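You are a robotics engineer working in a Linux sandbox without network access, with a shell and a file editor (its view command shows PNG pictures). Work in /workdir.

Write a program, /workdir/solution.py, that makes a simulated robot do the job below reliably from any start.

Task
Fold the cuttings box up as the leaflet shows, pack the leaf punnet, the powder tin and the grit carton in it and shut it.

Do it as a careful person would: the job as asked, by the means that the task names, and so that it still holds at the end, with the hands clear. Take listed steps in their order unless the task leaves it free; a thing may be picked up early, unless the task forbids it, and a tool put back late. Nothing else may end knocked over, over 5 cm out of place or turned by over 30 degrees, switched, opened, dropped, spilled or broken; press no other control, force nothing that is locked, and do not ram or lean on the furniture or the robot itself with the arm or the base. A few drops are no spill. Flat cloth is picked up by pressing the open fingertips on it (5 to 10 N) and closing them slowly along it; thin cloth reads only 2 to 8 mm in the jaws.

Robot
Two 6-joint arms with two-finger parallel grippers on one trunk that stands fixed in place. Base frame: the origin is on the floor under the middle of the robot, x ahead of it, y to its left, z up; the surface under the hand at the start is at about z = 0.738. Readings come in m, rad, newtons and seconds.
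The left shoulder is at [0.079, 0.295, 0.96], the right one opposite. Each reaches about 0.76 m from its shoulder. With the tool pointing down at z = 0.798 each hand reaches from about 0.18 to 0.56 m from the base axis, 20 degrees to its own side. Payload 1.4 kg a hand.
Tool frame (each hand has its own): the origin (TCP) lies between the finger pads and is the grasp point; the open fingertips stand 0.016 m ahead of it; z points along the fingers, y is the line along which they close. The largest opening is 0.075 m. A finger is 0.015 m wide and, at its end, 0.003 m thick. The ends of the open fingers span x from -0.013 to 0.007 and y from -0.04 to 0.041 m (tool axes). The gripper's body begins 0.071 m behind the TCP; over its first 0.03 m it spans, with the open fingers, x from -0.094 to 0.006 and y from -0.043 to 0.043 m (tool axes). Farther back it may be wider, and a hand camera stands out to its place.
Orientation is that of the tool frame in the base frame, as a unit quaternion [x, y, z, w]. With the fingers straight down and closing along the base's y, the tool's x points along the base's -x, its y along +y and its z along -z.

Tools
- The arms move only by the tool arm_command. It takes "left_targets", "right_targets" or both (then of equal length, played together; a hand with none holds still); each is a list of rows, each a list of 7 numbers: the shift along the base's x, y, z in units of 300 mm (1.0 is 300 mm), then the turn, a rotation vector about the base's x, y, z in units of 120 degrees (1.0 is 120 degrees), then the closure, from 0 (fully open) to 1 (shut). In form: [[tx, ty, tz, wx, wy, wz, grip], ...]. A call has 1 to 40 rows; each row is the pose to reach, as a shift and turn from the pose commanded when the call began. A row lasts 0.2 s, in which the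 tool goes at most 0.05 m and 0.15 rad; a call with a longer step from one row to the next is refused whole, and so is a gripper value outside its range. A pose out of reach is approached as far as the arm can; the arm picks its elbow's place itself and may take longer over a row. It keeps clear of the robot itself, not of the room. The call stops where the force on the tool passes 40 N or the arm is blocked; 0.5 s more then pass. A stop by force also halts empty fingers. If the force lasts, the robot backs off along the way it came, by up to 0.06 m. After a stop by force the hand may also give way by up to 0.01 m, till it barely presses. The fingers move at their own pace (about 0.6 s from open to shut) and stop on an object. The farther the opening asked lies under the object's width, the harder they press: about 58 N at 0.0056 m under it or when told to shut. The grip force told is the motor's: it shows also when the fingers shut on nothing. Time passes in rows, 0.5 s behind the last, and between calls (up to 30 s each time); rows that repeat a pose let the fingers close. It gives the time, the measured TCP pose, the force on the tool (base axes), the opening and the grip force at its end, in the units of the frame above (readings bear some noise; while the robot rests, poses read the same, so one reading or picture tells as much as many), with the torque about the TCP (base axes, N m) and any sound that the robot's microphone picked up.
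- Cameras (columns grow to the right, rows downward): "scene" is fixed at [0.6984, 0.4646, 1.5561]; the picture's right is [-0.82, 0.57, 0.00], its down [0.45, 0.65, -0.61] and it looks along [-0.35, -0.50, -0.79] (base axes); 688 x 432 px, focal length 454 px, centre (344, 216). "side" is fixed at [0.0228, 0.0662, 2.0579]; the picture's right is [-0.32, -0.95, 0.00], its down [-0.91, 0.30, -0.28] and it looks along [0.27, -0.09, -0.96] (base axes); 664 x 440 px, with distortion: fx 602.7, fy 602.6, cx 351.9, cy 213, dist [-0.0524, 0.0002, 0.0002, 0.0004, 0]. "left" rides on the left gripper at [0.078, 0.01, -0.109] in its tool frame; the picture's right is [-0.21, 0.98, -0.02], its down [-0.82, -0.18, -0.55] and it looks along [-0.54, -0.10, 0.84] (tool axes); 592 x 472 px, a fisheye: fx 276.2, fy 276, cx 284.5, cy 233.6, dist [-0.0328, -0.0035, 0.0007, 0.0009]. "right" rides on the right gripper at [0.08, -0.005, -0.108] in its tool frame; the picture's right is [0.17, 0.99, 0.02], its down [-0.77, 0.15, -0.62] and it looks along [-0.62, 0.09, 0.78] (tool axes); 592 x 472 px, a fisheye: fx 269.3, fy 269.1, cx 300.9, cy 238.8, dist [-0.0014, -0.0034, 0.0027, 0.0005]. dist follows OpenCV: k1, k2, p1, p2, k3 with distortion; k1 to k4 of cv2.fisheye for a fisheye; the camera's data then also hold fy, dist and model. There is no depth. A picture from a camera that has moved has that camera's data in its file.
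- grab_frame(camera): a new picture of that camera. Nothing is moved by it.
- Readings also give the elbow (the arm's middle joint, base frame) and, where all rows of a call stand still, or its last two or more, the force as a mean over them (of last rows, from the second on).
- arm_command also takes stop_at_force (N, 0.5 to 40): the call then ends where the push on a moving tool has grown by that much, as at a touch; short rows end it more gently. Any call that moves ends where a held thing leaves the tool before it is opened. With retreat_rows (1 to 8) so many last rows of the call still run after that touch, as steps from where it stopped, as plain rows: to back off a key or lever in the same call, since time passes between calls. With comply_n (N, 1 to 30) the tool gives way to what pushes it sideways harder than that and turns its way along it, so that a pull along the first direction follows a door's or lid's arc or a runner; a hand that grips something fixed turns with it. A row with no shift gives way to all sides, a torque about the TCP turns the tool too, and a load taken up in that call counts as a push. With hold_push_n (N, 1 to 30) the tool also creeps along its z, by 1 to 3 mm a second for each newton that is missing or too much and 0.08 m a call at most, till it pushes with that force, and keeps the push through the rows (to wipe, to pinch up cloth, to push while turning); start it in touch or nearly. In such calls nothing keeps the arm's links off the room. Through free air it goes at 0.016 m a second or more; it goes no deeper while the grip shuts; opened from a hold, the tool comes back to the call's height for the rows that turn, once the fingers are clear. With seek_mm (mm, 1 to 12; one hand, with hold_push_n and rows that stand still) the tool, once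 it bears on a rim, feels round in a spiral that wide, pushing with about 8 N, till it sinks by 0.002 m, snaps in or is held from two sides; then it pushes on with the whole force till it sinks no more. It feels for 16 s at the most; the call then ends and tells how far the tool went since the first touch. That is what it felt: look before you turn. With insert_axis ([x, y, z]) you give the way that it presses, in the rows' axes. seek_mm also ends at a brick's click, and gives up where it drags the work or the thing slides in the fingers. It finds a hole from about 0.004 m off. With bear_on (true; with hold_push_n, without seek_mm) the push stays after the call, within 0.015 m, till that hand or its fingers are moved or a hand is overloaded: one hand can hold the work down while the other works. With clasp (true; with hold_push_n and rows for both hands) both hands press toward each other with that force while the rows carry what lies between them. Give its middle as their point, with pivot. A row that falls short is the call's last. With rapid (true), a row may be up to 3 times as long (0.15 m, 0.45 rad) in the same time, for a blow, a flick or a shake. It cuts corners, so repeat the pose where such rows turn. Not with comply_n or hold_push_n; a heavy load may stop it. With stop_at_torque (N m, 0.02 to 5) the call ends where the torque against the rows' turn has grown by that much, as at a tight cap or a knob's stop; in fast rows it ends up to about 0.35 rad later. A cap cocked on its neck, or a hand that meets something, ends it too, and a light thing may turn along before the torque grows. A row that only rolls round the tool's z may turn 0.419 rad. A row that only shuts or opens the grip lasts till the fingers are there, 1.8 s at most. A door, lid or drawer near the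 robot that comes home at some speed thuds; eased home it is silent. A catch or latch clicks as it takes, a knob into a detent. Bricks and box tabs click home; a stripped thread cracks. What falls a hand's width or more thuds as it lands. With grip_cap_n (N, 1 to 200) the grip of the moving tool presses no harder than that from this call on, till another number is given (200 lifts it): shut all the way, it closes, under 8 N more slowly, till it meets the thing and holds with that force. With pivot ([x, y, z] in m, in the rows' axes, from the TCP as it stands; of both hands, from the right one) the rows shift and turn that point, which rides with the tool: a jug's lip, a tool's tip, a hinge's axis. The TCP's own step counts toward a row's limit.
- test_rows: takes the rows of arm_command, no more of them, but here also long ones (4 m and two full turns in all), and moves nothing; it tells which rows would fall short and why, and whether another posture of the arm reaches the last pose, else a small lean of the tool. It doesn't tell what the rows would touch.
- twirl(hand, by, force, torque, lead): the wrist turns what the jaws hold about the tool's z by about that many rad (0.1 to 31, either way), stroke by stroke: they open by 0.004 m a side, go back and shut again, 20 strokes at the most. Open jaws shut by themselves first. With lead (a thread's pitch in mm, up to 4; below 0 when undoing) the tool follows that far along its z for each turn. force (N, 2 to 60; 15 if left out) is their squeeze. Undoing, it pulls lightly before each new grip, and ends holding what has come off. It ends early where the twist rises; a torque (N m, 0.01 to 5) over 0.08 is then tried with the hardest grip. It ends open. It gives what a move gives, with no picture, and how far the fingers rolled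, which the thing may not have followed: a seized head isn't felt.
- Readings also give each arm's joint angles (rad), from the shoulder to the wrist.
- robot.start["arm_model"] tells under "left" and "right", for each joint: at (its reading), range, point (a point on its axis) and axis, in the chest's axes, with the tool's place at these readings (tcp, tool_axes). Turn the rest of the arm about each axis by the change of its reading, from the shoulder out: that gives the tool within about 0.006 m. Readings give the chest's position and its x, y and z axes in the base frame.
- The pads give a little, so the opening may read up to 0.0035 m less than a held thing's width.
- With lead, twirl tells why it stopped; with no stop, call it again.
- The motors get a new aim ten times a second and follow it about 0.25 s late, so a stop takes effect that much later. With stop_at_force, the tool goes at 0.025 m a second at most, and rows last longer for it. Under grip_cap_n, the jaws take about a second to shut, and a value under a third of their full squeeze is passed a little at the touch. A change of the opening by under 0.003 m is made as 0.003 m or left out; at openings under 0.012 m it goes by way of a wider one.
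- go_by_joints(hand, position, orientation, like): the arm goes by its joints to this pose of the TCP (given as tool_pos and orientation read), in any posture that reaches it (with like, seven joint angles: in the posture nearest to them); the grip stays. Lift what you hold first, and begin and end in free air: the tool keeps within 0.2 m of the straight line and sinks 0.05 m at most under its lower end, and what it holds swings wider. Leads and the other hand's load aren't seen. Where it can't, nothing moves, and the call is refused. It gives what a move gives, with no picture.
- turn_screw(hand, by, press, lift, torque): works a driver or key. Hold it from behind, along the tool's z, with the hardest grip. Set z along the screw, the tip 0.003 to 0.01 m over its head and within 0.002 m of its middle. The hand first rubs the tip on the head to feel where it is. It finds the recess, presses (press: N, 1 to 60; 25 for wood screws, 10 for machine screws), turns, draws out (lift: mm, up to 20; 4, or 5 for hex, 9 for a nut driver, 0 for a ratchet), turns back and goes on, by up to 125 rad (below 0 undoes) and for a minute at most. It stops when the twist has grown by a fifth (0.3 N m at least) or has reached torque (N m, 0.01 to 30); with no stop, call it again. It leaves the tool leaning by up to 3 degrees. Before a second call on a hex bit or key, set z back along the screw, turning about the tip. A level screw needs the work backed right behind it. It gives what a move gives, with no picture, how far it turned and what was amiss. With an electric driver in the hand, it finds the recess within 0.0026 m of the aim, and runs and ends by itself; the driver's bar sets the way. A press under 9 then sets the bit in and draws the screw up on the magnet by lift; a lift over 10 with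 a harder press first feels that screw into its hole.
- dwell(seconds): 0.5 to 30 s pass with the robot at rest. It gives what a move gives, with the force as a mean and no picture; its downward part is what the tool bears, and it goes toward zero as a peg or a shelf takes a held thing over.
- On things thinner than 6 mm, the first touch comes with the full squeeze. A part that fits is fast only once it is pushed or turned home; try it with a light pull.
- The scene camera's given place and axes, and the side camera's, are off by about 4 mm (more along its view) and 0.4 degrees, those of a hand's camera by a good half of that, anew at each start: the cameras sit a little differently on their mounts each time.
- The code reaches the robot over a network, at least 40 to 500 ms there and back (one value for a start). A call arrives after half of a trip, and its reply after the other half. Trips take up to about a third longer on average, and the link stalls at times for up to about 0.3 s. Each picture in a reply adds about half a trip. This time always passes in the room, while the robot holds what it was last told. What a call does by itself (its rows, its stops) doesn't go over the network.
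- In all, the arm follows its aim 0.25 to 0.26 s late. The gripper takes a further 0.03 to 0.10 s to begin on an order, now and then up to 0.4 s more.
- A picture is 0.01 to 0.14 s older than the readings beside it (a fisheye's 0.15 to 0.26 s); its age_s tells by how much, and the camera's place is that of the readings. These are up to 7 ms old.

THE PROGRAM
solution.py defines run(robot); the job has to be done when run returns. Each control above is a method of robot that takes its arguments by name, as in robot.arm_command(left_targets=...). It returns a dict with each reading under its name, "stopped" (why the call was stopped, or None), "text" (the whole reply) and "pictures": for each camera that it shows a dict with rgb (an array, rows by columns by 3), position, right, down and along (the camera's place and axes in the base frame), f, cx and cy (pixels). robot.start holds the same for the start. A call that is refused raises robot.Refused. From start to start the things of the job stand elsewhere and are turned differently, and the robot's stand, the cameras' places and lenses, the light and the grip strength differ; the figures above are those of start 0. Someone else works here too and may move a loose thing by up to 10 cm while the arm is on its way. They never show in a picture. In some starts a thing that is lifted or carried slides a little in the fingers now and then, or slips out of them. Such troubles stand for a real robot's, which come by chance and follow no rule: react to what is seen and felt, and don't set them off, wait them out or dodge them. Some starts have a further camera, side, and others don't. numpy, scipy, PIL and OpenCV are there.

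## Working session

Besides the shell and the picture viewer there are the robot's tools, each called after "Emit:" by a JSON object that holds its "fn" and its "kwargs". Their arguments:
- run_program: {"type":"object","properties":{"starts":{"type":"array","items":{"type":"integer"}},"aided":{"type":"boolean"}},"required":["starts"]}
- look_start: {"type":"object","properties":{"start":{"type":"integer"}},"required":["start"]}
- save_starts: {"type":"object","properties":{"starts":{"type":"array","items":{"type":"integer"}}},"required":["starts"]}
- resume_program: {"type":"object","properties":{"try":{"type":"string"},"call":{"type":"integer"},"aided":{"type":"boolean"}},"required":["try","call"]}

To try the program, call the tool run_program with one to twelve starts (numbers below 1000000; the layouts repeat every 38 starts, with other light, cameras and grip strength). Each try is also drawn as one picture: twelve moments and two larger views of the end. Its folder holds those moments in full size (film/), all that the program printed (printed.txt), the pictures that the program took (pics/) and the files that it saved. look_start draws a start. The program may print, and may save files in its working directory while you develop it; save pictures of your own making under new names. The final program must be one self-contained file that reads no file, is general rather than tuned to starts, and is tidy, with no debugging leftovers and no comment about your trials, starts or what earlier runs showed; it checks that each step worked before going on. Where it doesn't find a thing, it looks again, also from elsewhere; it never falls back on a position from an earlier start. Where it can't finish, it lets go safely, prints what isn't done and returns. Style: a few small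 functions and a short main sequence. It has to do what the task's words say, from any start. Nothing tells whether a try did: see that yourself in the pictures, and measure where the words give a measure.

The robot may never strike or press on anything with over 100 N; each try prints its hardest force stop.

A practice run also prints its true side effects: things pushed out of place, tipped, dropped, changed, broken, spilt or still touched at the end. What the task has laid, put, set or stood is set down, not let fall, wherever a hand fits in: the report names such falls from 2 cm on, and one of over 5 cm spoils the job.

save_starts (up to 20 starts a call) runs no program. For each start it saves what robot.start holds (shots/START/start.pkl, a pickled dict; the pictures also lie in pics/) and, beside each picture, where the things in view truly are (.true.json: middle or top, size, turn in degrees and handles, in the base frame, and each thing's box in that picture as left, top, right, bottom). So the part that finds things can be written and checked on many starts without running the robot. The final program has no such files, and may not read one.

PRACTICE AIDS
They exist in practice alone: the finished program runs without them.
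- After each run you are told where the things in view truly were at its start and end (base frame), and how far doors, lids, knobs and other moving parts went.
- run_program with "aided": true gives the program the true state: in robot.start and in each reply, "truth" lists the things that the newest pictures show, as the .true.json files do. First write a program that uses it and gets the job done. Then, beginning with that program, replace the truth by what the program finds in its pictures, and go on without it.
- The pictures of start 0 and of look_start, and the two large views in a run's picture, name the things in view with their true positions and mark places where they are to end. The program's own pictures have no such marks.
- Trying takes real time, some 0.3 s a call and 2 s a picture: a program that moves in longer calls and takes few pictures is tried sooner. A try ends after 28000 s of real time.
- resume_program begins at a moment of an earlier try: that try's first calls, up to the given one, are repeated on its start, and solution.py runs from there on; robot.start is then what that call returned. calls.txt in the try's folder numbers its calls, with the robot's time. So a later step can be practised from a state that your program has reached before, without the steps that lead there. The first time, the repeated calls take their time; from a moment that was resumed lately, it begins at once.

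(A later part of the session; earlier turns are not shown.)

Emit:
{"fn": "run_program", "kwargs": {"starts": [209,248,287,326,365,404]}}

```text
start 209: the program ran to its end; ended at 949 s after 363 calls; force stops 0; side effects: none; picture: runs/078_start209/film.png
truly, at the start (base frame, m): cuttings box middle [0.524, -0.127, 0.743], turned 13.0 degrees; leaf punnet middle [0.335, 0.209, 0.753], turned 118.0 degrees; cuttings box inside top [0.523, -0.125, 0.745], turned 13.0 degrees; powder tin middle [0.44, -0.354, 0.753], turned -37.0 degrees; grit carton middle [0.527, 0.324, 0.752], turned 102.0 degrees; cuttings box left side middle [0.42, -0.152, 0.743], turned to -0.0 degrees (shut 90.0, open 0.0); cuttings box left lid wing middle [0.387, 0.033, 0.743], turned to 0.0 degrees (shut 90.0, open 0.0); cuttings box left back ear middle [0.398, -0.06, 0.743], turned to 0.0 degrees (shut 90.0, open 0.0); cuttings box lid flap middle [0.461, 0.135, 0.743], turned to 0.0 degrees (shut 90.0, open 0.0); cuttings box left front ear middle [0.442, -0.244, 0.743], turned to -0.0 degrees (shut 90.0, open 0.0); cuttings box lid middle [0.481, 0.052, 0.743], turned to 0.0 degrees (shut 90.0, open 0.0); cuttings box back wall middle [0.502, -0.035, 0.743], turned to -0.0 degrees (shut 90.0, open 0.0); cuttings box front wall middle [0.546, -0.219, 0.743], turned to -0.0 degrees (shut 90.0, open 0.0); cuttings box wall top middle [0.553, -0.247, 0.743], turned to -0.0 degrees (shut 90.0, open 0.0); cuttings box right lid wing middle [0.574, 0.077, 0.743], turned to 0.0 degrees (shut 90.0, open 0.0); cuttings box inner wall middle [0.559, -0.275, 0.743], turned to -0.0 degrees (shut 90.0, open 0.0)
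truly, at the end (base frame, m): cuttings box middle [0.376, -0.036, 0.744], turned 1.0 degrees; leaf punnet middle [0.309, 0.441, 0.753], turned 165.0 degrees; cuttings box inside top [0.376, -0.034, 0.745], turned 1.0 degrees; powder tin middle [0.371, -0.372, 0.753], turned -42.0 degrees; grit carton middle [0.377, 0.36, 0.752], turned 111.0 degrees; cuttings box lid flap middle [0.373, 0.218, 0.764], turned to 74.8 degrees (shut 90.0, open 0.0); cuttings box wall top middle [0.377, -0.102, 0.795], turned to 88.1 degrees (shut 90.0, open 0.0); cuttings box front wall middle [0.377, -0.105, 0.769], turned to 89.4 degrees (shut 90.0, open 0.0); cuttings box left lid wing middle [0.298, 0.151, 0.763], turned to 93.6 degrees (shut 90.0, open 0.0); cuttings box inner wall middle [0.377, -0.098, 0.77], turned to 91.1 degrees (shut 90.0, open 0.0); cuttings box right lid wing middle [0.454, 0.153, 0.762], turned to 82.3 degrees (shut 90.0, open 0.0); cuttings box lid middle [0.374, 0.149, 0.744], turned to 0.0 degrees (shut 90.0, open 0.0); cuttings box right front ear middle [0.43, -0.101, 0.769], turned to 89.6 degrees (shut 90.0, open 0.0); cuttings box left front ear middle [0.325, -0.102, 0.769], turned to 89.6 degrees (shut 90.0, open 0.0); cuttings box right side middle [0.458, -0.034, 0.769], turned to 89.9 degrees (shut 90.0, open 0.0); cuttings box left side middle [0.295, -0.037, 0.769], turned to 89.9 degrees (shut 90.0, open 0.0)
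truly, parts that move: cuttings box left side turns from 90 (shut) to 0 (open) degrees: -0 at the start, -0 to 153.1 on the way, 89.9 at the end; cuttings box left lid wing turns from 90 (shut) to 0 (open) degrees: 0 at the start, 0 to 172 on the way, 93.6 at the end; cuttings box left back ear turns from 90 (shut) to 0 (open) degrees: 0 at the start, -53 to 142.1 on the way, 83.2 at the end; cuttings box lid flap turns from 90 (shut) to 0 (open) degrees: 0 at the start, 0 to 136.3 on the way, 74.8 at the end; cuttings box left front ear turns from 90 (shut) to 0 (open) degrees: -0 at the start, -53 to 143 on the way, 89.6 at the end; cuttings box lid turns from 90 (shut) to 0 (open) degrees: 0 at the start, 0 to 1.8 on the way, 0 at the end; cuttings box back wall turns from 90 (shut) to 0 (open) degrees: -0 at the start, -2.3 to -0 on the way, -0 at the end; cuttings box front wall turns from 90 (shut) to 0 (open) degrees: -0 at the start, -0.1 to 90.5 on the way, 89.4 at the end
Stopped: the lid's wings and flap are not up. Not done: wings and flap up, packing, back wall up and lid shut.

start 248: the program ran to its end; ended at 861 s after 344 calls; force stops 0; side effects: none; picture: runs/078_start248/film.png
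truly, at the start (base frame, m): cuttings box middle [0.437, -0.011, 0.75], turned -21.0 degrees; leaf punnet middle [0.422, -0.291, 0.76], turned -7.0 degrees; cuttings box inside top [0.438, -0.01, 0.751], turned -21.0 degrees; powder tin middle [0.39, 0.407, 0.759], turned -155.0 degrees; grit carton middle [0.601, 0.292, 0.758], turned -93.0 degrees; cuttings box left front ear middle [0.303, -0.062, 0.75], turned to -0.0 degrees (shut 90.0, open 0.0); cuttings box wall top middle [0.393, -0.127, 0.75], turned to -0.0 degrees (shut 90.0, open 0.0); cuttings box front wall middle [0.403, -0.1, 0.75], turned to -0.0 degrees (shut 90.0, open 0.0); cuttings box inner wall middle [0.383, -0.154, 0.75], turned to -0.0 degrees (shut 90.0, open 0.0); cuttings box left lid wing middle [0.414, 0.198, 0.75], turned to 0.0 degrees (shut 90.0, open 0.0); cuttings box left side middle [0.337, 0.027, 0.75], turned to -0.0 degrees (shut 90.0, open 0.0); cuttings box left back ear middle [0.371, 0.115, 0.75], turned to 0.0 degrees (shut 90.0, open 0.0); cuttings box right front ear middle [0.503, -0.138, 0.75], turned to -0.0 degrees (shut 90.0, open 0.0); cuttings box lid middle [0.503, 0.161, 0.75], turned to 0.0 degrees (shut 90.0, open 0.0); cuttings box back wall middle [0.471, 0.077, 0.75], turned to -0.0 degrees (shut 90.0, open 0.0); cuttings box lid flap middle [0.533, 0.24, 0.75], turned to 0.0 degrees (shut 90.0, open 0.0)
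truly, at the end (base frame, m): cuttings box middle [0.411, -0.049, 0.75], turned 1.0 degrees; leaf punnet middle [0.38, -0.361, 0.76], turned -19.0 degrees; cuttings box inside top [0.411, -0.047, 0.752], turned 1.0 degrees; powder tin middle [0.39, 0.407, 0.759], turned -155.0 degrees; grit carton middle [0.484, 0.38, 0.758], turned -81.0 degrees; cuttings box lid flap middle [0.408, 0.22, 0.75], turned to 0.0 degrees (shut 90.0, open 0.0); cuttings box wall top middle [0.411, -0.115, 0.802], turned to 74.5 degrees (shut 90.0, open 0.0); cuttings box front wall middle [0.411, -0.118, 0.776], turned to 89.7 degrees (shut 90.0, open 0.0); cuttings box inner wall middle [0.411, -0.111, 0.778], turned to 104.4 degrees (shut 90.0, open 0.0); cuttings box left front ear middle [0.358, -0.116, 0.776], turned to 89.6 degrees (shut 90.0, open 0.0); cuttings box right front ear middle [0.464, -0.115, 0.776], turned to 89.6 degrees (shut 90.0, open 0.0); cuttings box lid middle [0.409, 0.135, 0.75], turned to -0.0 degrees (shut 90.0, open 0.0); cuttings box right lid wing middle [0.505, 0.139, 0.75], turned to 0.1 degrees (shut 90.0, open 0.0); cuttings box left lid wing middle [0.312, 0.137, 0.75], turned to 0.1 degrees (shut 90.0, open 0.0); cuttings box left side middle [0.328, -0.05, 0.776], turned to 88.6 degrees (shut 90.0, open 0.0); cuttings box right side middle [0.493, -0.048, 0.776], turned to 88.7 degrees (shut 90.0, open 0.0)
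truly, parts that move: cuttings box left front ear turns from 90 (shut) to 0 (open) degrees: -0 at the start, -61.2 to 142.8 on the way, 89.6 at the end; cuttings box wall top turns from 90 (shut) to 0 (open) degrees: -0 at the start, -0 to 98.2 on the way, 74.5 at the end; cuttings box front wall turns from 90 (shut) to 0 (open) degrees: -0 at the start, -0.1 to 90.5 on the way, 89.7 at the end; cuttings box inner wall turns from 90 (shut) to 0 (open) degrees: -0 at the start, -0 to 119 on the way, 104.4 at the end; cuttings box left lid wing turns from 90 (shut) to 0 (open) degrees: 0 at the start, 0 to 0.1 on the way, 0.1 at the end; cuttings box left side turns from 90 (shut) to 0 (open) degrees: -0 at the start, -0 to 155.6 on the way, 88.6 at the end; cuttings box left back ear turns from 90 (shut) to 0 (open) degrees: 0 at the start, -61.2 to 143.1 on the way, 83.8 at the end; cuttings box right front ear turns from 90 (shut) to 0 (open) degrees: -0 at the start, -71 to 143.2 on the way, 89.6 at the end
Stopped: the front wall is not locked. Not done: front wall up and locked, wings and flap up, packing, back wall up and lid shut.

start 287: the program ran to its end; ended at 951 s after 347 calls; force stops 0; side effects: none; picture: runs/078_start287/film.png
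truly, at the start (base frame, m): cuttings box middle [0.402, 0.113, 0.732], turned 7.0 degrees; leaf punnet middle [0.273, -0.068, 0.741], turned 101.0 degrees; cuttings box inside top [0.402, 0.115, 0.733], turned 7.0 degrees; powder tin middle [0.227, 0.28, 0.741], turned -155.0 degrees; grit carton middle [0.29, -0.22, 0.74], turned 4.0 degrees; cuttings box left front ear middle [0.308, 0.005, 0.732], turned to -0.0 degrees (shut 90.0, open 0.0); cuttings box inner wall middle [0.421, -0.038, 0.732], turned to -0.0 degrees (shut 90.0, open 0.0); cuttings box left back ear middle [0.284, 0.193, 0.732], turned to 0.0 degrees (shut 90.0, open 0.0); cuttings box back wall middle [0.39, 0.207, 0.732], turned to -0.0 degrees (shut 90.0, open 0.0); cuttings box wall top middle [0.418, -0.01, 0.732], turned to -0.0 degrees (shut 90.0, open 0.0); cuttings box left lid wing middle [0.283, 0.287, 0.732], turned to 0.0 degrees (shut 90.0, open 0.0); cuttings box lid middle [0.379, 0.296, 0.732], turned to 0.0 degrees (shut 90.0, open 0.0); cuttings box front wall middle [0.414, 0.019, 0.732], turned to -0.0 degrees (shut 90.0, open 0.0); cuttings box left side middle [0.296, 0.099, 0.732], turned to -0.0 degrees (shut 90.0, open 0.0); cuttings box lid flap middle [0.368, 0.38, 0.732], turned to 0.0 degrees (shut 90.0, open 0.0); cuttings box right back ear middle [0.496, 0.22, 0.732], turned to 0.0 degrees (shut 90.0, open 0.0)
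truly, at the end (base frame, m): cuttings box middle [0.382, -0.043, 0.732], turned -1.0 degrees; leaf punnet middle [0.415, -0.038, 0.744], turned 89.0 degrees; cuttings box inside top [0.382, -0.042, 0.733], turned -1.0 degrees; powder tin middle [0.348, -0.018, 0.744], turned 123.0 degrees; grit carton middle [0.349, -0.066, 0.743], turned -1.0 degrees; cuttings box wall top middle [0.381, -0.109, 0.783], turned to 86.8 degrees (shut 90.0, open 0.0); cuttings box front wall middle [0.381, -0.113, 0.757], turned to 89.4 degrees (shut 90.0, open 0.0); cuttings box left front ear middle [0.329, -0.109, 0.757], turned to 89.6 degrees (shut 90.0, open 0.0); cuttings box inner wall middle [0.381, -0.106, 0.758], turned to 92.3 degrees (shut 90.0, open 0.0); cuttings box lid flap middle [0.381, -0.101, 0.757], turned to 85.4 degrees (shut 90.0, open 0.0); cuttings box right front ear middle [0.433, -0.11, 0.757], turned to 89.6 degrees (shut 90.0, open 0.0); cuttings box lid middle [0.382, -0.036, 0.78], turned to 94.3 degrees (shut 90.0, open 0.0); cuttings box left side middle [0.3, -0.042, 0.757], turned to 89.7 degrees (shut 90.0, open 0.0); cuttings box left lid wing middle [0.305, -0.038, 0.761], turned to 89.9 degrees (shut 90.0, open 0.0); cuttings box right side middle [0.463, -0.044, 0.757], turned to 89.7 degrees (shut 90.0, open 0.0); cuttings box back wall middle [0.383, 0.027, 0.757], turned to 87.7 degrees (shut 90.0, open 0.0)
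truly, parts that move: cuttings box left front ear turns from 90 (shut) to 0 (open) degrees: -0 at the start, -61 to 143 on the way, 89.6 at the end; cuttings box inner wall turns from 90 (shut) to 0 (open) degrees: -0 at the start, -0 to 115.2 on the way, 92.3 at the end; cuttings box left back ear turns from 90 (shut) to 0 (open) degrees: 0 at the start, -60.9 to 142.8 on the way, 89.5 at the end; cuttings box back wall turns from 90 (shut) to 0 (open) degrees: -0 at the start, -1.5 to 90.5 on the way, 87.7 at the end; cuttings box wall top turns from 90 (shut) to 0 (open) degrees: -0 at the start, -0 to 98.1 on the way, 86.8 at the end; cuttings box left lid wing turns from 90 (shut) to 0 (open) degrees: 0 at the start, 0 to 172 on the way, 89.9 at the end; cuttings box lid turns from 90 (shut) to 0 (open) degrees: 0 at the start, -1 to 94.6 on the way, 94.3 at the end; cuttings box front wall turns from 90 (shut) to 0 (open) degrees: -0 at the start, -0.1 to 90.5 on the way, 89.4 at the end
The box is folded, packed and shut.

start 326: the program ran to its end; ended at 888 s after 344 calls; force stops 0; side effects: none; picture: runs/078_start326/film.png
truly, at the start (base frame, m): cuttings box middle [0.454, -0.093, 0.75], turned -175.0 degrees; leaf punnet middle [0.393, 0.226, 0.76], turned -90.0 degrees; cuttings box inside top [0.454, -0.095, 0.752], turned -175.0 degrees; powder tin middle [0.298, 0.106, 0.76], turned 160.0 degrees; grit carton middle [0.305, -0.398, 0.759], turned -39.0 degrees; cuttings box right back ear middle [0.355, -0.197, 0.75], turned to 0.0 degrees (shut 90.0, open 0.0); cuttings box right lid wing middle [0.374, -0.288, 0.75], turned to 0.0 degrees (shut 90.0, open 0.0); cuttings box right side middle [0.347, -0.103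, 0.75], turned to -0.0 degrees (shut 90.0, open 0.0); cuttings box back wall middle [0.462, -0.188, 0.75], turned to -0.0 degrees (shut 90.0, open 0.0); cuttings box lid middle [0.47, -0.277, 0.75], turned to 0.0 degrees (shut 90.0, open 0.0); cuttings box right front ear middle [0.339, -0.008, 0.75], turned to -0.0 degrees (shut 90.0, open 0.0); cuttings box lid flap middle [0.477, -0.362, 0.75], turned to 0.0 degrees (shut 90.0, open 0.0); cuttings box inner wall middle [0.44, 0.058, 0.75], turned to -0.0 degrees (shut 90.0, open 0.0); cuttings box wall top middle [0.443, 0.03, 0.75], turned to -0.0 degrees (shut 90.0, open 0.0); cuttings box front wall middle [0.445, 0.001, 0.75], turned to -0.0 degrees (shut 90.0, open 0.0); cuttings box left lid wing middle [0.566, -0.272, 0.75], turned to 0.0 degrees (shut 90.0, open 0.0)
truly, at the end (base frame, m): cuttings box middle [0.38, 0.048, 0.75], turned 180.0 degrees; leaf punnet middle [0.412, 0.044, 0.763], turned -90.0 degrees; cuttings box inside top [0.38, 0.047, 0.752], turned 180.0 degrees; powder tin middle [0.342, 0.077, 0.763], turned 109.0 degrees; grit carton middle [0.348, 0.024, 0.762], turned 1.0 degrees; cuttings box wall top middle [0.38, 0.114, 0.801], turned to 88.4 degrees (shut 90.0, open 0.0); cuttings box front wall middle [0.38, 0.118, 0.776], turned to 89.4 degrees (shut 90.0, open 0.0); cuttings box right front ear middle [0.328, 0.114, 0.776], turned to 89.6 degrees (shut 90.0, open 0.0); cuttings box inner wall middle [0.38, 0.111, 0.776], turned to 90.8 degrees (shut 90.0, open 0.0); cuttings box lid flap middle [0.38, 0.106, 0.776], turned to 85.6 degrees (shut 90.0, open 0.0); cuttings box left front ear middle [0.432, 0.114, 0.776], turned to 89.6 degrees (shut 90.0, open 0.0); cuttings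 box lid middle [0.38, 0.041, 0.799], turned to 94.2 degrees (shut 90.0, open 0.0); cuttings box right side middle [0.298, 0.049, 0.776], turned to 89.7 degrees (shut 90.0, open 0.0); cuttings box right lid wing middle [0.303, 0.044, 0.78], turned to 90.0 degrees (shut 90.0, open 0.0); cuttings box left side middle [0.461, 0.048, 0.776], turned to 89.7 degrees (shut 90.0, open 0.0); cuttings box left lid wing middle [0.455, 0.043, 0.78], turned to 94.3 degrees (shut 90.0, open 0.0)
truly, parts that move: cuttings box right back ear turns from 90 (shut) to 0 (open) degrees: 0 at the start, -62.1 to 142.8 on the way, 89.5 at the end; cuttings box right lid wing turns from 90 (shut) to 0 (open) degrees: 0 at the start, 0 to 172 on the way, 90 at the end; cuttings box right side turns from 90 (shut) to 0 (open) degrees: -0 at the start, -0 to 155.8 on the way, 89.7 at the end; cuttings box back wall turns from 90 (shut) to 0 (open) degrees: -0 at the start, -0.7 to 90.5 on the way, 87.6 at the end; cuttings box lid turns from 90 (shut) to 0 (open) degrees: 0 at the start, -0.9 to 94.2 on the way, 94.2 at the end; cuttings box right front ear turns from 90 (shut) to 0 (open) degrees: -0 at the start, -62.2 to 143.1 on the way, 89.6 at the end; cuttings box lid flap turns from 90 (shut) to 0 (open) degrees: 0 at the start, 0 to 134 on the way, 85.6 at the end; cuttings box inner wall turns from 90 (shut) to 0 (open) degrees: -0 at the start, -0 to 111.5 on the way, 90.8 at the end
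The box is folded, packed and shut.

start 365: the program ran to its end; ended at 841 s after 335 calls; force stops 0; side effects: none; picture: runs/078_start365/film.png
truly, at the start (base frame, m): cuttings box middle [0.337, 0.042, 0.733], turned -179.0 degrees; leaf punnet middle [0.285, 0.298, 0.742], turned -20.0 degrees; cuttings box inside top [0.337, 0.04, 0.735], turned -179.0 degrees; powder tin middle [0.382, 0.264, 0.743], turned 85.0 degrees; grit carton middle [0.371, -0.407, 0.742], turned 44.0 degrees; cuttings box right back ear middle [0.231, -0.054, 0.733], turned to 0.0 degrees (shut 90.0, open 0.0); cuttings box inner wall middle [0.334, 0.194, 0.733], turned to -0.0 degrees (shut 90.0, open 0.0); cuttings box wall top middle [0.335, 0.166, 0.733], turned to -0.0 degrees (shut 90.0, open 0.0); cuttings box right lid wing middle [0.244, -0.147, 0.733], turned to 0.0 degrees (shut 90.0, open 0.0); cuttings box right front ear middle [0.228, 0.135, 0.733], turned to -0.0 degrees (shut 90.0, open 0.0); cuttings box front wall middle [0.335, 0.137, 0.733], turned to -0.0 degrees (shut 90.0, open 0.0); cuttings box back wall middle [0.338, -0.053, 0.733], turned to -0.0 degrees (shut 90.0, open 0.0); cuttings box lid middle [0.34, -0.142, 0.733], turned to 0.0 degrees (shut 90.0, open 0.0); cuttings box right side middle [0.23, 0.04, 0.733], turned to -0.0 degrees (shut 90.0, open 0.0); cuttings box lid flap middle [0.341, -0.227, 0.733], turned to 0.0 degrees (shut 90.0, open 0.0); cuttings box left front ear middle [0.442, 0.139, 0.733], turned to -0.0 degrees (shut 90.0, open 0.0)
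truly, at the end (base frame, m): cuttings box middle [0.384, 0.046, 0.733], turned -178.0 degrees; leaf punnet middle [0.419, 0.041, 0.745], turned -88.0 degrees; cuttings box inside top [0.384, 0.044, 0.735], turned -178.0 degrees; powder tin middle [0.348, 0.072, 0.746], turned 5.0 degrees; grit carton middle [0.354, 0.019, 0.745], turned 3.0 degrees; cuttings box wall top middle [0.381, 0.112, 0.784], turned to 86.6 degrees (shut 90.0, open 0.0); cuttings box front wall middle [0.381, 0.115, 0.759], turned to 89.4 degrees (shut 90.0, open 0.0); cuttings box right front ear middle [0.329, 0.109, 0.759], turned to 89.6 degrees (shut 90.0, open 0.0); cuttings box inner wall middle [0.381, 0.108, 0.759], turned to 92.6 degrees (shut 90.0, open 0.0); cuttings box lid flap middle [0.381, 0.103, 0.757], turned to 84.7 degrees (shut 90.0, open 0.0); cuttings box left front ear middle [0.433, 0.114, 0.759], turned to 89.6 degrees (shut 90.0, open 0.0); cuttings box lid middle [0.384, 0.039, 0.781], turned to 95.0 degrees (shut 90.0, open 0.0); cuttings box right side middle [0.302, 0.042, 0.759], turned to 89.7 degrees (shut 90.0, open 0.0); cuttings box right lid wing middle [0.307, 0.038, 0.762], turned to 89.9 degrees (shut 90.0, open 0.0); cuttings box left side middle [0.465, 0.049, 0.759], turned to 89.7 degrees (shut 90.0, open 0.0); cuttings box left lid wing middle [0.459, 0.044, 0.762], turned to 94.2 degrees (shut 90.0, open 0.0)
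truly, parts that move: cuttings box right back ear turns from 90 (shut) to 0 (open) degrees: 0 at the start, -50.4 to 142.8 on the way, 89.6 at the end; cuttings box inner wall turns from 90 (shut) to 0 (open) degrees: -0 at the start, -0 to 113 on the way, 92.6 at the end; cuttings box wall top turns from 90 (shut) to 0 (open) degrees: -0 at the start, -0 to 97.2 on the way, 86.6 at the end; cuttings box right lid wing turns from 90 (shut) to 0 (open) degrees: 0 at the start, 0 to 172 on the way, 89.9 at the end; cuttings box right front ear turns from 90 (shut) to 0 (open) degrees: -0 at the start, -50.4 to 142.8 on the way, 89.6 at the end; cuttings box front wall turns from 90 (shut) to 0 (open) degrees: -0 at the start, -0.1 to 90.5 on the way, 89.4 at the end; cuttings box back wall turns from 90 (shut) to 0 (open) degrees: -0 at the start, -1.6 to 90.5 on the way, 87.8 at the end; cuttings box lid turns from 90 (shut) to 0 (open) degrees: 0 at the start, -0.7 to 95 on the way, 95 at the end
The box is folded, packed and shut.

start 404: the program ran to its end; ended at 1030 s after 345 calls; force stops 0; side effects: none; picture: runs/078_start404/film.png
truly, at the start (base frame, m): cuttings box middle [0.343, 0.126, 0.75], turned -159.0 degrees; leaf punnet middle [0.354, -0.332, 0.758], turned 149.0 degrees; cuttings box inside top [0.343, 0.124, 0.752], turned -159.0 degrees; powder tin middle [0.538, 0.185, 0.76], turned 165.0 degrees; grit carton middle [0.333, 0.38, 0.759], turned -117.0 degrees; cuttings box right back ear middle [0.276, 0.0, 0.75], turned to 0.0 degrees (shut 90.0, open 0.0); cuttings box right lid wing middle [0.319, -0.084, 0.75], turned to 0.0 degrees (shut 90.0, open 0.0); cuttings box right side middle [0.243, 0.088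, 0.75], turned to -0.0 degrees (shut 90.0, open 0.0); cuttings box back wall middle [0.376, 0.037, 0.75], turned to -0.0 degrees (shut 90.0, open 0.0); cuttings box lid middle [0.408, -0.047, 0.75], turned to -0.0 degrees (shut 90.0, open 0.0); cuttings box inner wall middle [0.289, 0.268, 0.75], turned to -0.0 degrees (shut 90.0, open 0.0); cuttings box wall top middle [0.299, 0.241, 0.75], turned to -0.0 degrees (shut 90.0, open 0.0); cuttings box front wall middle [0.309, 0.214, 0.75], turned to -0.0 degrees (shut 90.0, open 0.0); cuttings box left front ear middle [0.409, 0.252, 0.75], turned to -0.0 degrees (shut 90.0, open 0.0); cuttings box lid flap middle [0.438, -0.126, 0.75], turned to 0.0 degrees (shut 90.0, open 0.0); cuttings box right front ear middle [0.209, 0.177, 0.75], turned to -0.0 degrees (shut 90.0, open 0.0)
truly, at the end (base frame, m): cuttings box middle [0.383, 0.2, 0.827], turned -73.0 degrees; leaf punnet middle [0.304, 0.04, 0.758], turned 56.0 degrees; cuttings box inside top [0.381, 0.199, 0.827], turned -73.0 degrees; powder tin middle [0.224, -0.018, 0.76], turned 154.0 degrees; grit carton middle [0.378, 0.068, 0.769], turned 93.0 degrees; cuttings box inner wall middle [0.424, 0.212, 0.775], turned to 92.4 degrees (shut 90.0, open 0.0); cuttings box front wall middle [0.43, 0.214, 0.772], turned to 89.4 degrees (shut 90.0, open 0.0); cuttings box right lid wing middle [0.256, 0.08, 0.808], turned to 88.8 degrees (shut 90.0, open 0.0); cuttings box right front ear middle [0.442, 0.163, 0.773], turned to 89.6 degrees (shut 90.0, open 0.0); cuttings box left front ear middle [0.412, 0.263, 0.773], turned to 89.6 degrees (shut 90.0, open 0.0); cuttings box lid middle [0.225, 0.152, 0.825], turned to 38.1 degrees (shut 90.0, open 0.0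); cuttings box wall top middle [0.416, 0.21, 0.751], turned to 86.7 degrees (shut 90.0, open 0.0); cuttings box right side middle [0.395, 0.118, 0.804], turned to 89.4 degrees (shut 90.0, open 0.0); cuttings box left side middle [0.348, 0.274, 0.804], turned to 89.4 degrees (shut 90.0, open 0.0); cuttings box right back ear middle [0.329, 0.127, 0.836], turned to 83.7 degrees (shut 90.0, open 0.0); cuttings box back wall middle [0.3, 0.174, 0.861], turned to 24.8 degrees (shut 90.0, open 0.0)
truly, parts that move: cuttings box right back ear turns from 90 (shut) to 0 (open) degrees: 0 at the start, -55.2 to 142.7 on the way, 83.7 at the end; cuttings box right lid wing turns from 90 (shut) to 0 (open) degrees: 0 at the start, 0 to 172 on the way, 88.8 at the end; cuttings box right side turns from 90 (shut) to 0 (open) degrees: -0 at the start, -0 to 153.8 on the way, 89.4 at the end; cuttings box back wall turns from 90 (shut) to 0 (open) degrees: -0 at the start, -1.2 to 49.1 on the way, 24.8 at the end; cuttings box lid turns from 90 (shut) to 0 (open) degrees: -0 at the start, -2.8 to 69.9 on the way, 38.1 at the end; cuttings box inner wall turns from 90 (shut) to 0 (open) degrees: -0 at the start, -0 to 112 on the way, 92.4 at the end; cuttings box wall top turns from 90 (shut) to 0 (open) degrees: -0 at the start, -0 to 97.5 on the way, 86.7 at the end; cuttings box front wall turns from 90 (shut) to 0 (open) degrees: -0 at the start, -0.1 to 90.5 on the way, 89.4 at the end
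Stopped: a pose was out of reach. Not done: back wall up and lid shut.
```

```bash
cd /workdir; cat w/p/1_geo.py w/p/2_arm.py
```

```text
"""Folds the cuttings box from its blank, packs the three things in it and shuts it.

Lengths are in mm, forces in N, joint angles in rad and all other angles in degrees. The room frame is the
robot's base frame with z = 0 on the table. The box frame has its origin under the middle of the box's floor,
y toward the lid and x toward the robot; it is left-handed where the lid lies to the robot's left.
"""
import re
from collections import namedtuple
from contextlib import suppress

import cv2
import numpy as np
from numpy.linalg import inv, norm
from scipy.optimize import least_squares, lsq_linear
from scipy.spatial.transform import Rotation

X, Y, Z = np.eye(3)
ROOM = np.eye(4)


class Failed(Exception):
    """A step could not be done."""


# ---------------------------------------------------------------- geometry

def unit(v):
    return v / (norm(v, axis=-1, keepdims=True) + 1e-12)


def rotation(vector):
    return cv2.Rodrigues(np.asarray(vector, float))[0]


def turn(axis, degrees):
    return rotation(axis * np.radians(degrees))


def pose(place=(0, 0, 0), axes=np.eye(3)):
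    result = np.eye(4)
    result[:3, :3], result[:3, 3] = axes, place
    return result


def flat_pose(x, y, yaw):
    return pose((x, y, 0), turn(Z, yaw))


def apply(frame, points):
    return np.asarray(points) @ frame[:3, :3].T + frame[:3, 3]


def gap(a, b):
    """The shift and the rotation vector that lead from pose a to pose b."""
    return np.r_[b[:3, 3] - a[:3, 3], Rotation.from_matrix(b[:3, :3] @ a[:3, :3].T).as_rotvec()]


def moved(a, by):
    return pose(a[:3, 3] + by[:3], rotation(by[3:]) @ a[:3, :3])


def aim(roll, tilt=0, heading=90):
    """Tool axes: fingers down, the hand's back toward roll, then the fingers leant by tilt toward heading."""
    return turn(turn(Z, heading) @ -Y, tilt) @ turn(Z, roll) @ np.diag([-1., 1, -1])


def nearest(angle, to, period=180):
    return (angle - to + period / 2) % period - period / 2 + to


# ---------------------------------------------------------------- the box

Panel = namedtuple('Panel', 'parent crease axis outline')


def whole(half):
    return half + [(-x, y) for x, y in half[::-1]]


def side_panels(s):
    """The panels on the near (s = 1) or the far (s = -1) side."""
    def outline(*corners):
        return [(s * x, y) for x, y in corners][::s]
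    return {
        ('side', s): Panel('floor', 81.5 * s * X, -s * Y, outline((81.5, -66), (132.6, -66), (132.6, 66), (81.5, 66))),
        ('ear', s, -1): Panel(('side', s), -66 * Y, -X,
                              outline((84.5, -125.6), (120.5, -125.6), (130.5, -107), (130.5, -66), (84.5, -66))),
        ('ear', s, 1): Panel(('side', s), 66 * Y, X,
                             outline((84.5, 66), (130.5, 66), (130.5, 105), (120.5, 124), (84.5, 124))),
        ('wing', s): Panel('lid', 77 * s * X, -s * Y,
                           outline((77, 125), (94, 133), (104, 145), (120, 173), (120, 225), (77, 241)))}


PANELS = {
    'floor': Panel(None, 0 * Y, X, whole([(81.5, -69), (81.5, 69)])),
    'front': Panel('floor', -69 * Y, -X, whole([(83, -120.2), (83, -69)])),
    'top': Panel('front', -120.2 * Y, -X, whole([(79, -127), (79, -120.2)])),
    'inner': Panel('top', -127 * Y, -X,
                   whole([(28, -175.6), (30, -178.7), (60, -178.7), (62, -175.6), (75.5, -175.6), (79, -127)])),
    'back': Panel('floor', 69 * Y, X, whole([(81.5, 69), (81.5, 120)])),
    'lid': Panel('back', 120 * Y, X, whole([(77, 120), (77, 248)])),
    'flap': Panel('lid', 248 * Y, X, whole([(72, 248), (60.5, 291)])),
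    **side_panels(1), **side_panels(-1)}
HALF_CARD = 1.5
PLACE = ('x', 'y', 'yaw')


def flat_box(x, y, yaw):
    """A box is a dict of its place and of the angle of each crease."""
    return {'x': x, 'y': y, 'yaw': yaw, **dict.fromkeys(PANELS, 0)}


def box_frame(box):
    frame = flat_pose(box['x'], box['y'], box['yaw'])
    return frame @ np.diag([1 if frame[0, 0] < 0 else -1, 1, 1, 1])


def panel_frames(box):
    frames = {None: box_frame(box) @ pose(HALF_CARD * Z)}
    for name, (parent, crease, axis, _) in PANELS.items():
        axes = turn(axis, box[name])
        frames[name] = frames[parent] @ pose(crease - axes @ crease, axes)
    return [frames[name] for name in PANELS]


def rim(outline, spacing=4):
    """Points along an outline, each with its outward direction."""
    corners = np.c_[outline, np.zeros(len(outline))]
    return np.array([(a + t * (b - a), np.cross(unit(b - a), Z)) for a, b in zip(corners, np.roll(corners, -1, 0))
                     for t in np.linspace(0, 1, 2 * int(1 + norm(b - a) / spacing), endpoint=False)[1::2]])


RIMS = [rim(panel.outline) for panel in PANELS.values()]
RIM_ENDS = np.cumsum([len(r) for r in RIMS])[:-1]


def box_edges(box):
    """For points on all panels' edges: their place, the way out of the panel, and the panel's normal."""
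    return np.concatenate([(apply(f, r[:, 0]), r[:, 1] @ f[:3, :3].T, np.tile(f[:3, 2], (len(r), 1)))
                           for f, r in zip(panel_frames(box), RIMS)], axis=1)


# ---------------------------------------------------------------- the arms

JOINTS = [0, 1, 3, 4, 5, 6]
TIP = np.array([-0.5, 0, 15.8])
GIVE = 1 / np.array([80, 80, 80, 10, 10, 10])
FRICTION = np.array([2.8, 6, 5, 2.5, 2.5, 2.5]) / 1000
WRIST_LAG = np.array([0, 0, 0, .09, .09, .09])
JOINT_MARGIN = np.array([.03, .03, .35, .03, .03, .03])
LINK_WEIGHTS = np.array([12.8, 8.8, 4.4, 3.4, 5.9])
TABLE_GUESS, MOST_TRIM = 738, .18
# An arm's errors, as they are in the mean and how much they vary: joint zeros, sag per N m, its foot, its camera.
USUAL_ERRORS = np.array([[0, 0, .007, 0, 0, 0], [0, .0012, .0005, .011, .016, 0], [0, 0, 0, 0, -.02, 0], [0] * 6])
ERROR_SIZES = np.array([[.01, .01, .012, .045, .045, .045], [.0001, .0005, .0005, .004, .007, .001],
                        [1.5, 1.5, 12, .008, .008, .004], [2.3, 2.3, 2.5, .004, .004, .004]])


class Arm:
    """The kinematics of one arm, with the errors that part its readings from its true pose."""

    def __init__(self, start, name):
        model, chest = start['arm_model'][name], np.array(start['chest position'])
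        self.name, self.side = name, 1 if name == 'left' else -1
        self.zero, self.range = np.array(model['at'])[JOINTS], np.array(model['range'])[JOINTS].T
        self.points = 1000 * (np.array(model['point'])[JOINTS] + chest)
        self.axes = unit(np.array(model['axis'])[JOINTS])
        self.home = pose(1000 * (model['tcp'] + chest), Rotation.from_matrix(model['tool_axes']).as_matrix().T)
        self.note(start)
        self.middle, self.sliding = self.reach(pose(self.points[0] + 270 * X, aim(0)), self.q, 0), np.zeros(6)
        self.sent, self.in_step = self.read, True
        self.assume(USUAL_ERRORS)
        self.restart()

    def assume(self, errors):
        """Sets the errors, and the trim by which the readings still give the tool's place in the middle posture."""
        self.errors, self.trim = errors, np.zeros(6)
        self.foot = pose(self.points[0], rotation(errors[2, 3:])) @ pose(-self.points[0])
        self.trim[:3] = gap(self.tool(self.middle), self.chain(self.middle)[0])[:3]
        self.foot = pose(errors[2, :3] - TABLE_GUESS * Z) @ self.foot

    def note(self, reply):
        self.read = pose(1000 * np.array(reply[self.name + '_tool_pos']),
                         Rotation.from_quat(reply[self.name + '_orientation']).as_matrix())
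        self.q = self.reach(self.read, np.array(reply[self.name + '_joint angles'])[JOINTS], margin=-.2)
        self.width = 1000 * reply[self.name + '_width']

    def restart(self):
        """Takes the measured state as the commanded one."""
        self.q_goal, self.goal = self.q, self.tip()
        self.push, self.opening, self.last_row = np.zeros(3), self.width, (self.q, 0, self.width)

    def chain(self, q):
        """The tool's pose, and a point and the axis of each joint."""
        frame, points, axes = np.eye(4), [], []
        for point, axis, angle in zip(self.points, self.axes, q - self.zero):
            points.append(apply(frame, point))
            axes.append(frame[:3, :3] @ axis)
            spin = rotation(axis * angle)
            frame = frame @ pose(point - spin @ point, spin)
        return frame @ self.home, np.array(points), np.array(axes)

    def jacobian(self, q, at=0 * Z):
        tool, points, axes = self.chain(q)
        return np.c_[np.cross(axes, apply(tool, at) - points), axes].T

    def load(self, q):
        """The torque of the arm's own weight on each joint, in N m."""
        tool, points, axes = self.chain(q)
        centres = np.r_[(points[1:4] + points[2:5]) / 2, [points[5], apply(tool, (-44, 0, -90))]]
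        levers = np.cross(axes[:, None], centres - points[:, None])[..., 2]
        return -np.triu(levers, -1) @ LINK_WEIGHTS / 1000

    def bend(self, q):
        """How far the joints truly stand from their readings."""
        trim = np.linalg.solve(self.jacobian(q), self.trim)
        return self.errors[0] + self.errors[1] * self.load(q) + trim / max(1, abs(trim).max() / MOST_TRIM)

    def tool(self, q):
        return self.foot @ self.chain(q + self.bend(q))[0]

    def tip(self):
        return self.tool(self.q) @ pose(TIP)

    def reach(self, goal, q, margin, bend=0):
        """Joint angles for a pose; near the joints' limits the tool leans rather than missing its place."""
        low, high = self.range[0] + margin - np.minimum(bend, 0), self.range[1] - margin - np.maximum(bend, 0)
        q, weight = np.clip(q, low, high), np.diag([1, 1, 1, 16, 16, 16])
        for _ in range(30):
            bounds = np.maximum(low - q, -.3) - 1e-9, np.minimum(high - q, .3) + 1e-9
            miss = gap(self.chain(q + bend)[0], goal)
            change = lsq_linear(weight @ self.jacobian(q + bend), weight @ miss, bounds, 'bvls').x
            q = q + change
            if abs(change).max() < 1e-4:
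                break
        return q

    def solve(self, tip, q):
        return self.reach(inv(self.foot) @ tip @ pose(-TIP), q, JOINT_MARGIN, self.bend(q))

    def row(self, goal, push, at):
        """The joint aims that bring the soft arm to goal and press there, their change, and the opening."""
        q = self.solve(goal, self.q_goal)
        change = q - self.q_goal
        self.goal, self.q_goal, self.push = goal, q, push
        self.sliding = np.clip(self.sliding + change / .002, -1, 1)
        torque = push @ self.foot[:3, :3] @ self.jacobian(q + self.bend(q), TIP + at)[:3] / 1000
        aims = q + torque * (GIVE + self.errors[1]) + FRICTION * self.sliding
        self.last_row = aims, 0, self.opening
        return aims, change, self.opening

    def eased(self, rows):
        """The rows, after some more that lead gently from the present posture to the first of them."""
        return [(q, 0, rows[0][2]) for q in np.linspace(self.q, rows[0][0], 6)] + rows

    def targets(self, rows):
        """Turns rows into those of arm_command, leading the wrist by its lag."""
        first, result = self.sent, []
        for i, (q, change, opening) in enumerate(rows):
            if i + 1 < len(rows):
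                q = q + WRIST_LAG * (change + rows[i + 1][1]) / .4
            self.sent = self.chain(self.reach(self.chain(q)[0], q, .012))[0]
            result.append([*gap(first, self.sent) / np.repeat([300, np.radians(120)], 3),
                           np.clip(1 - opening / 75, 0, 1)])
        return np.array(result)
```

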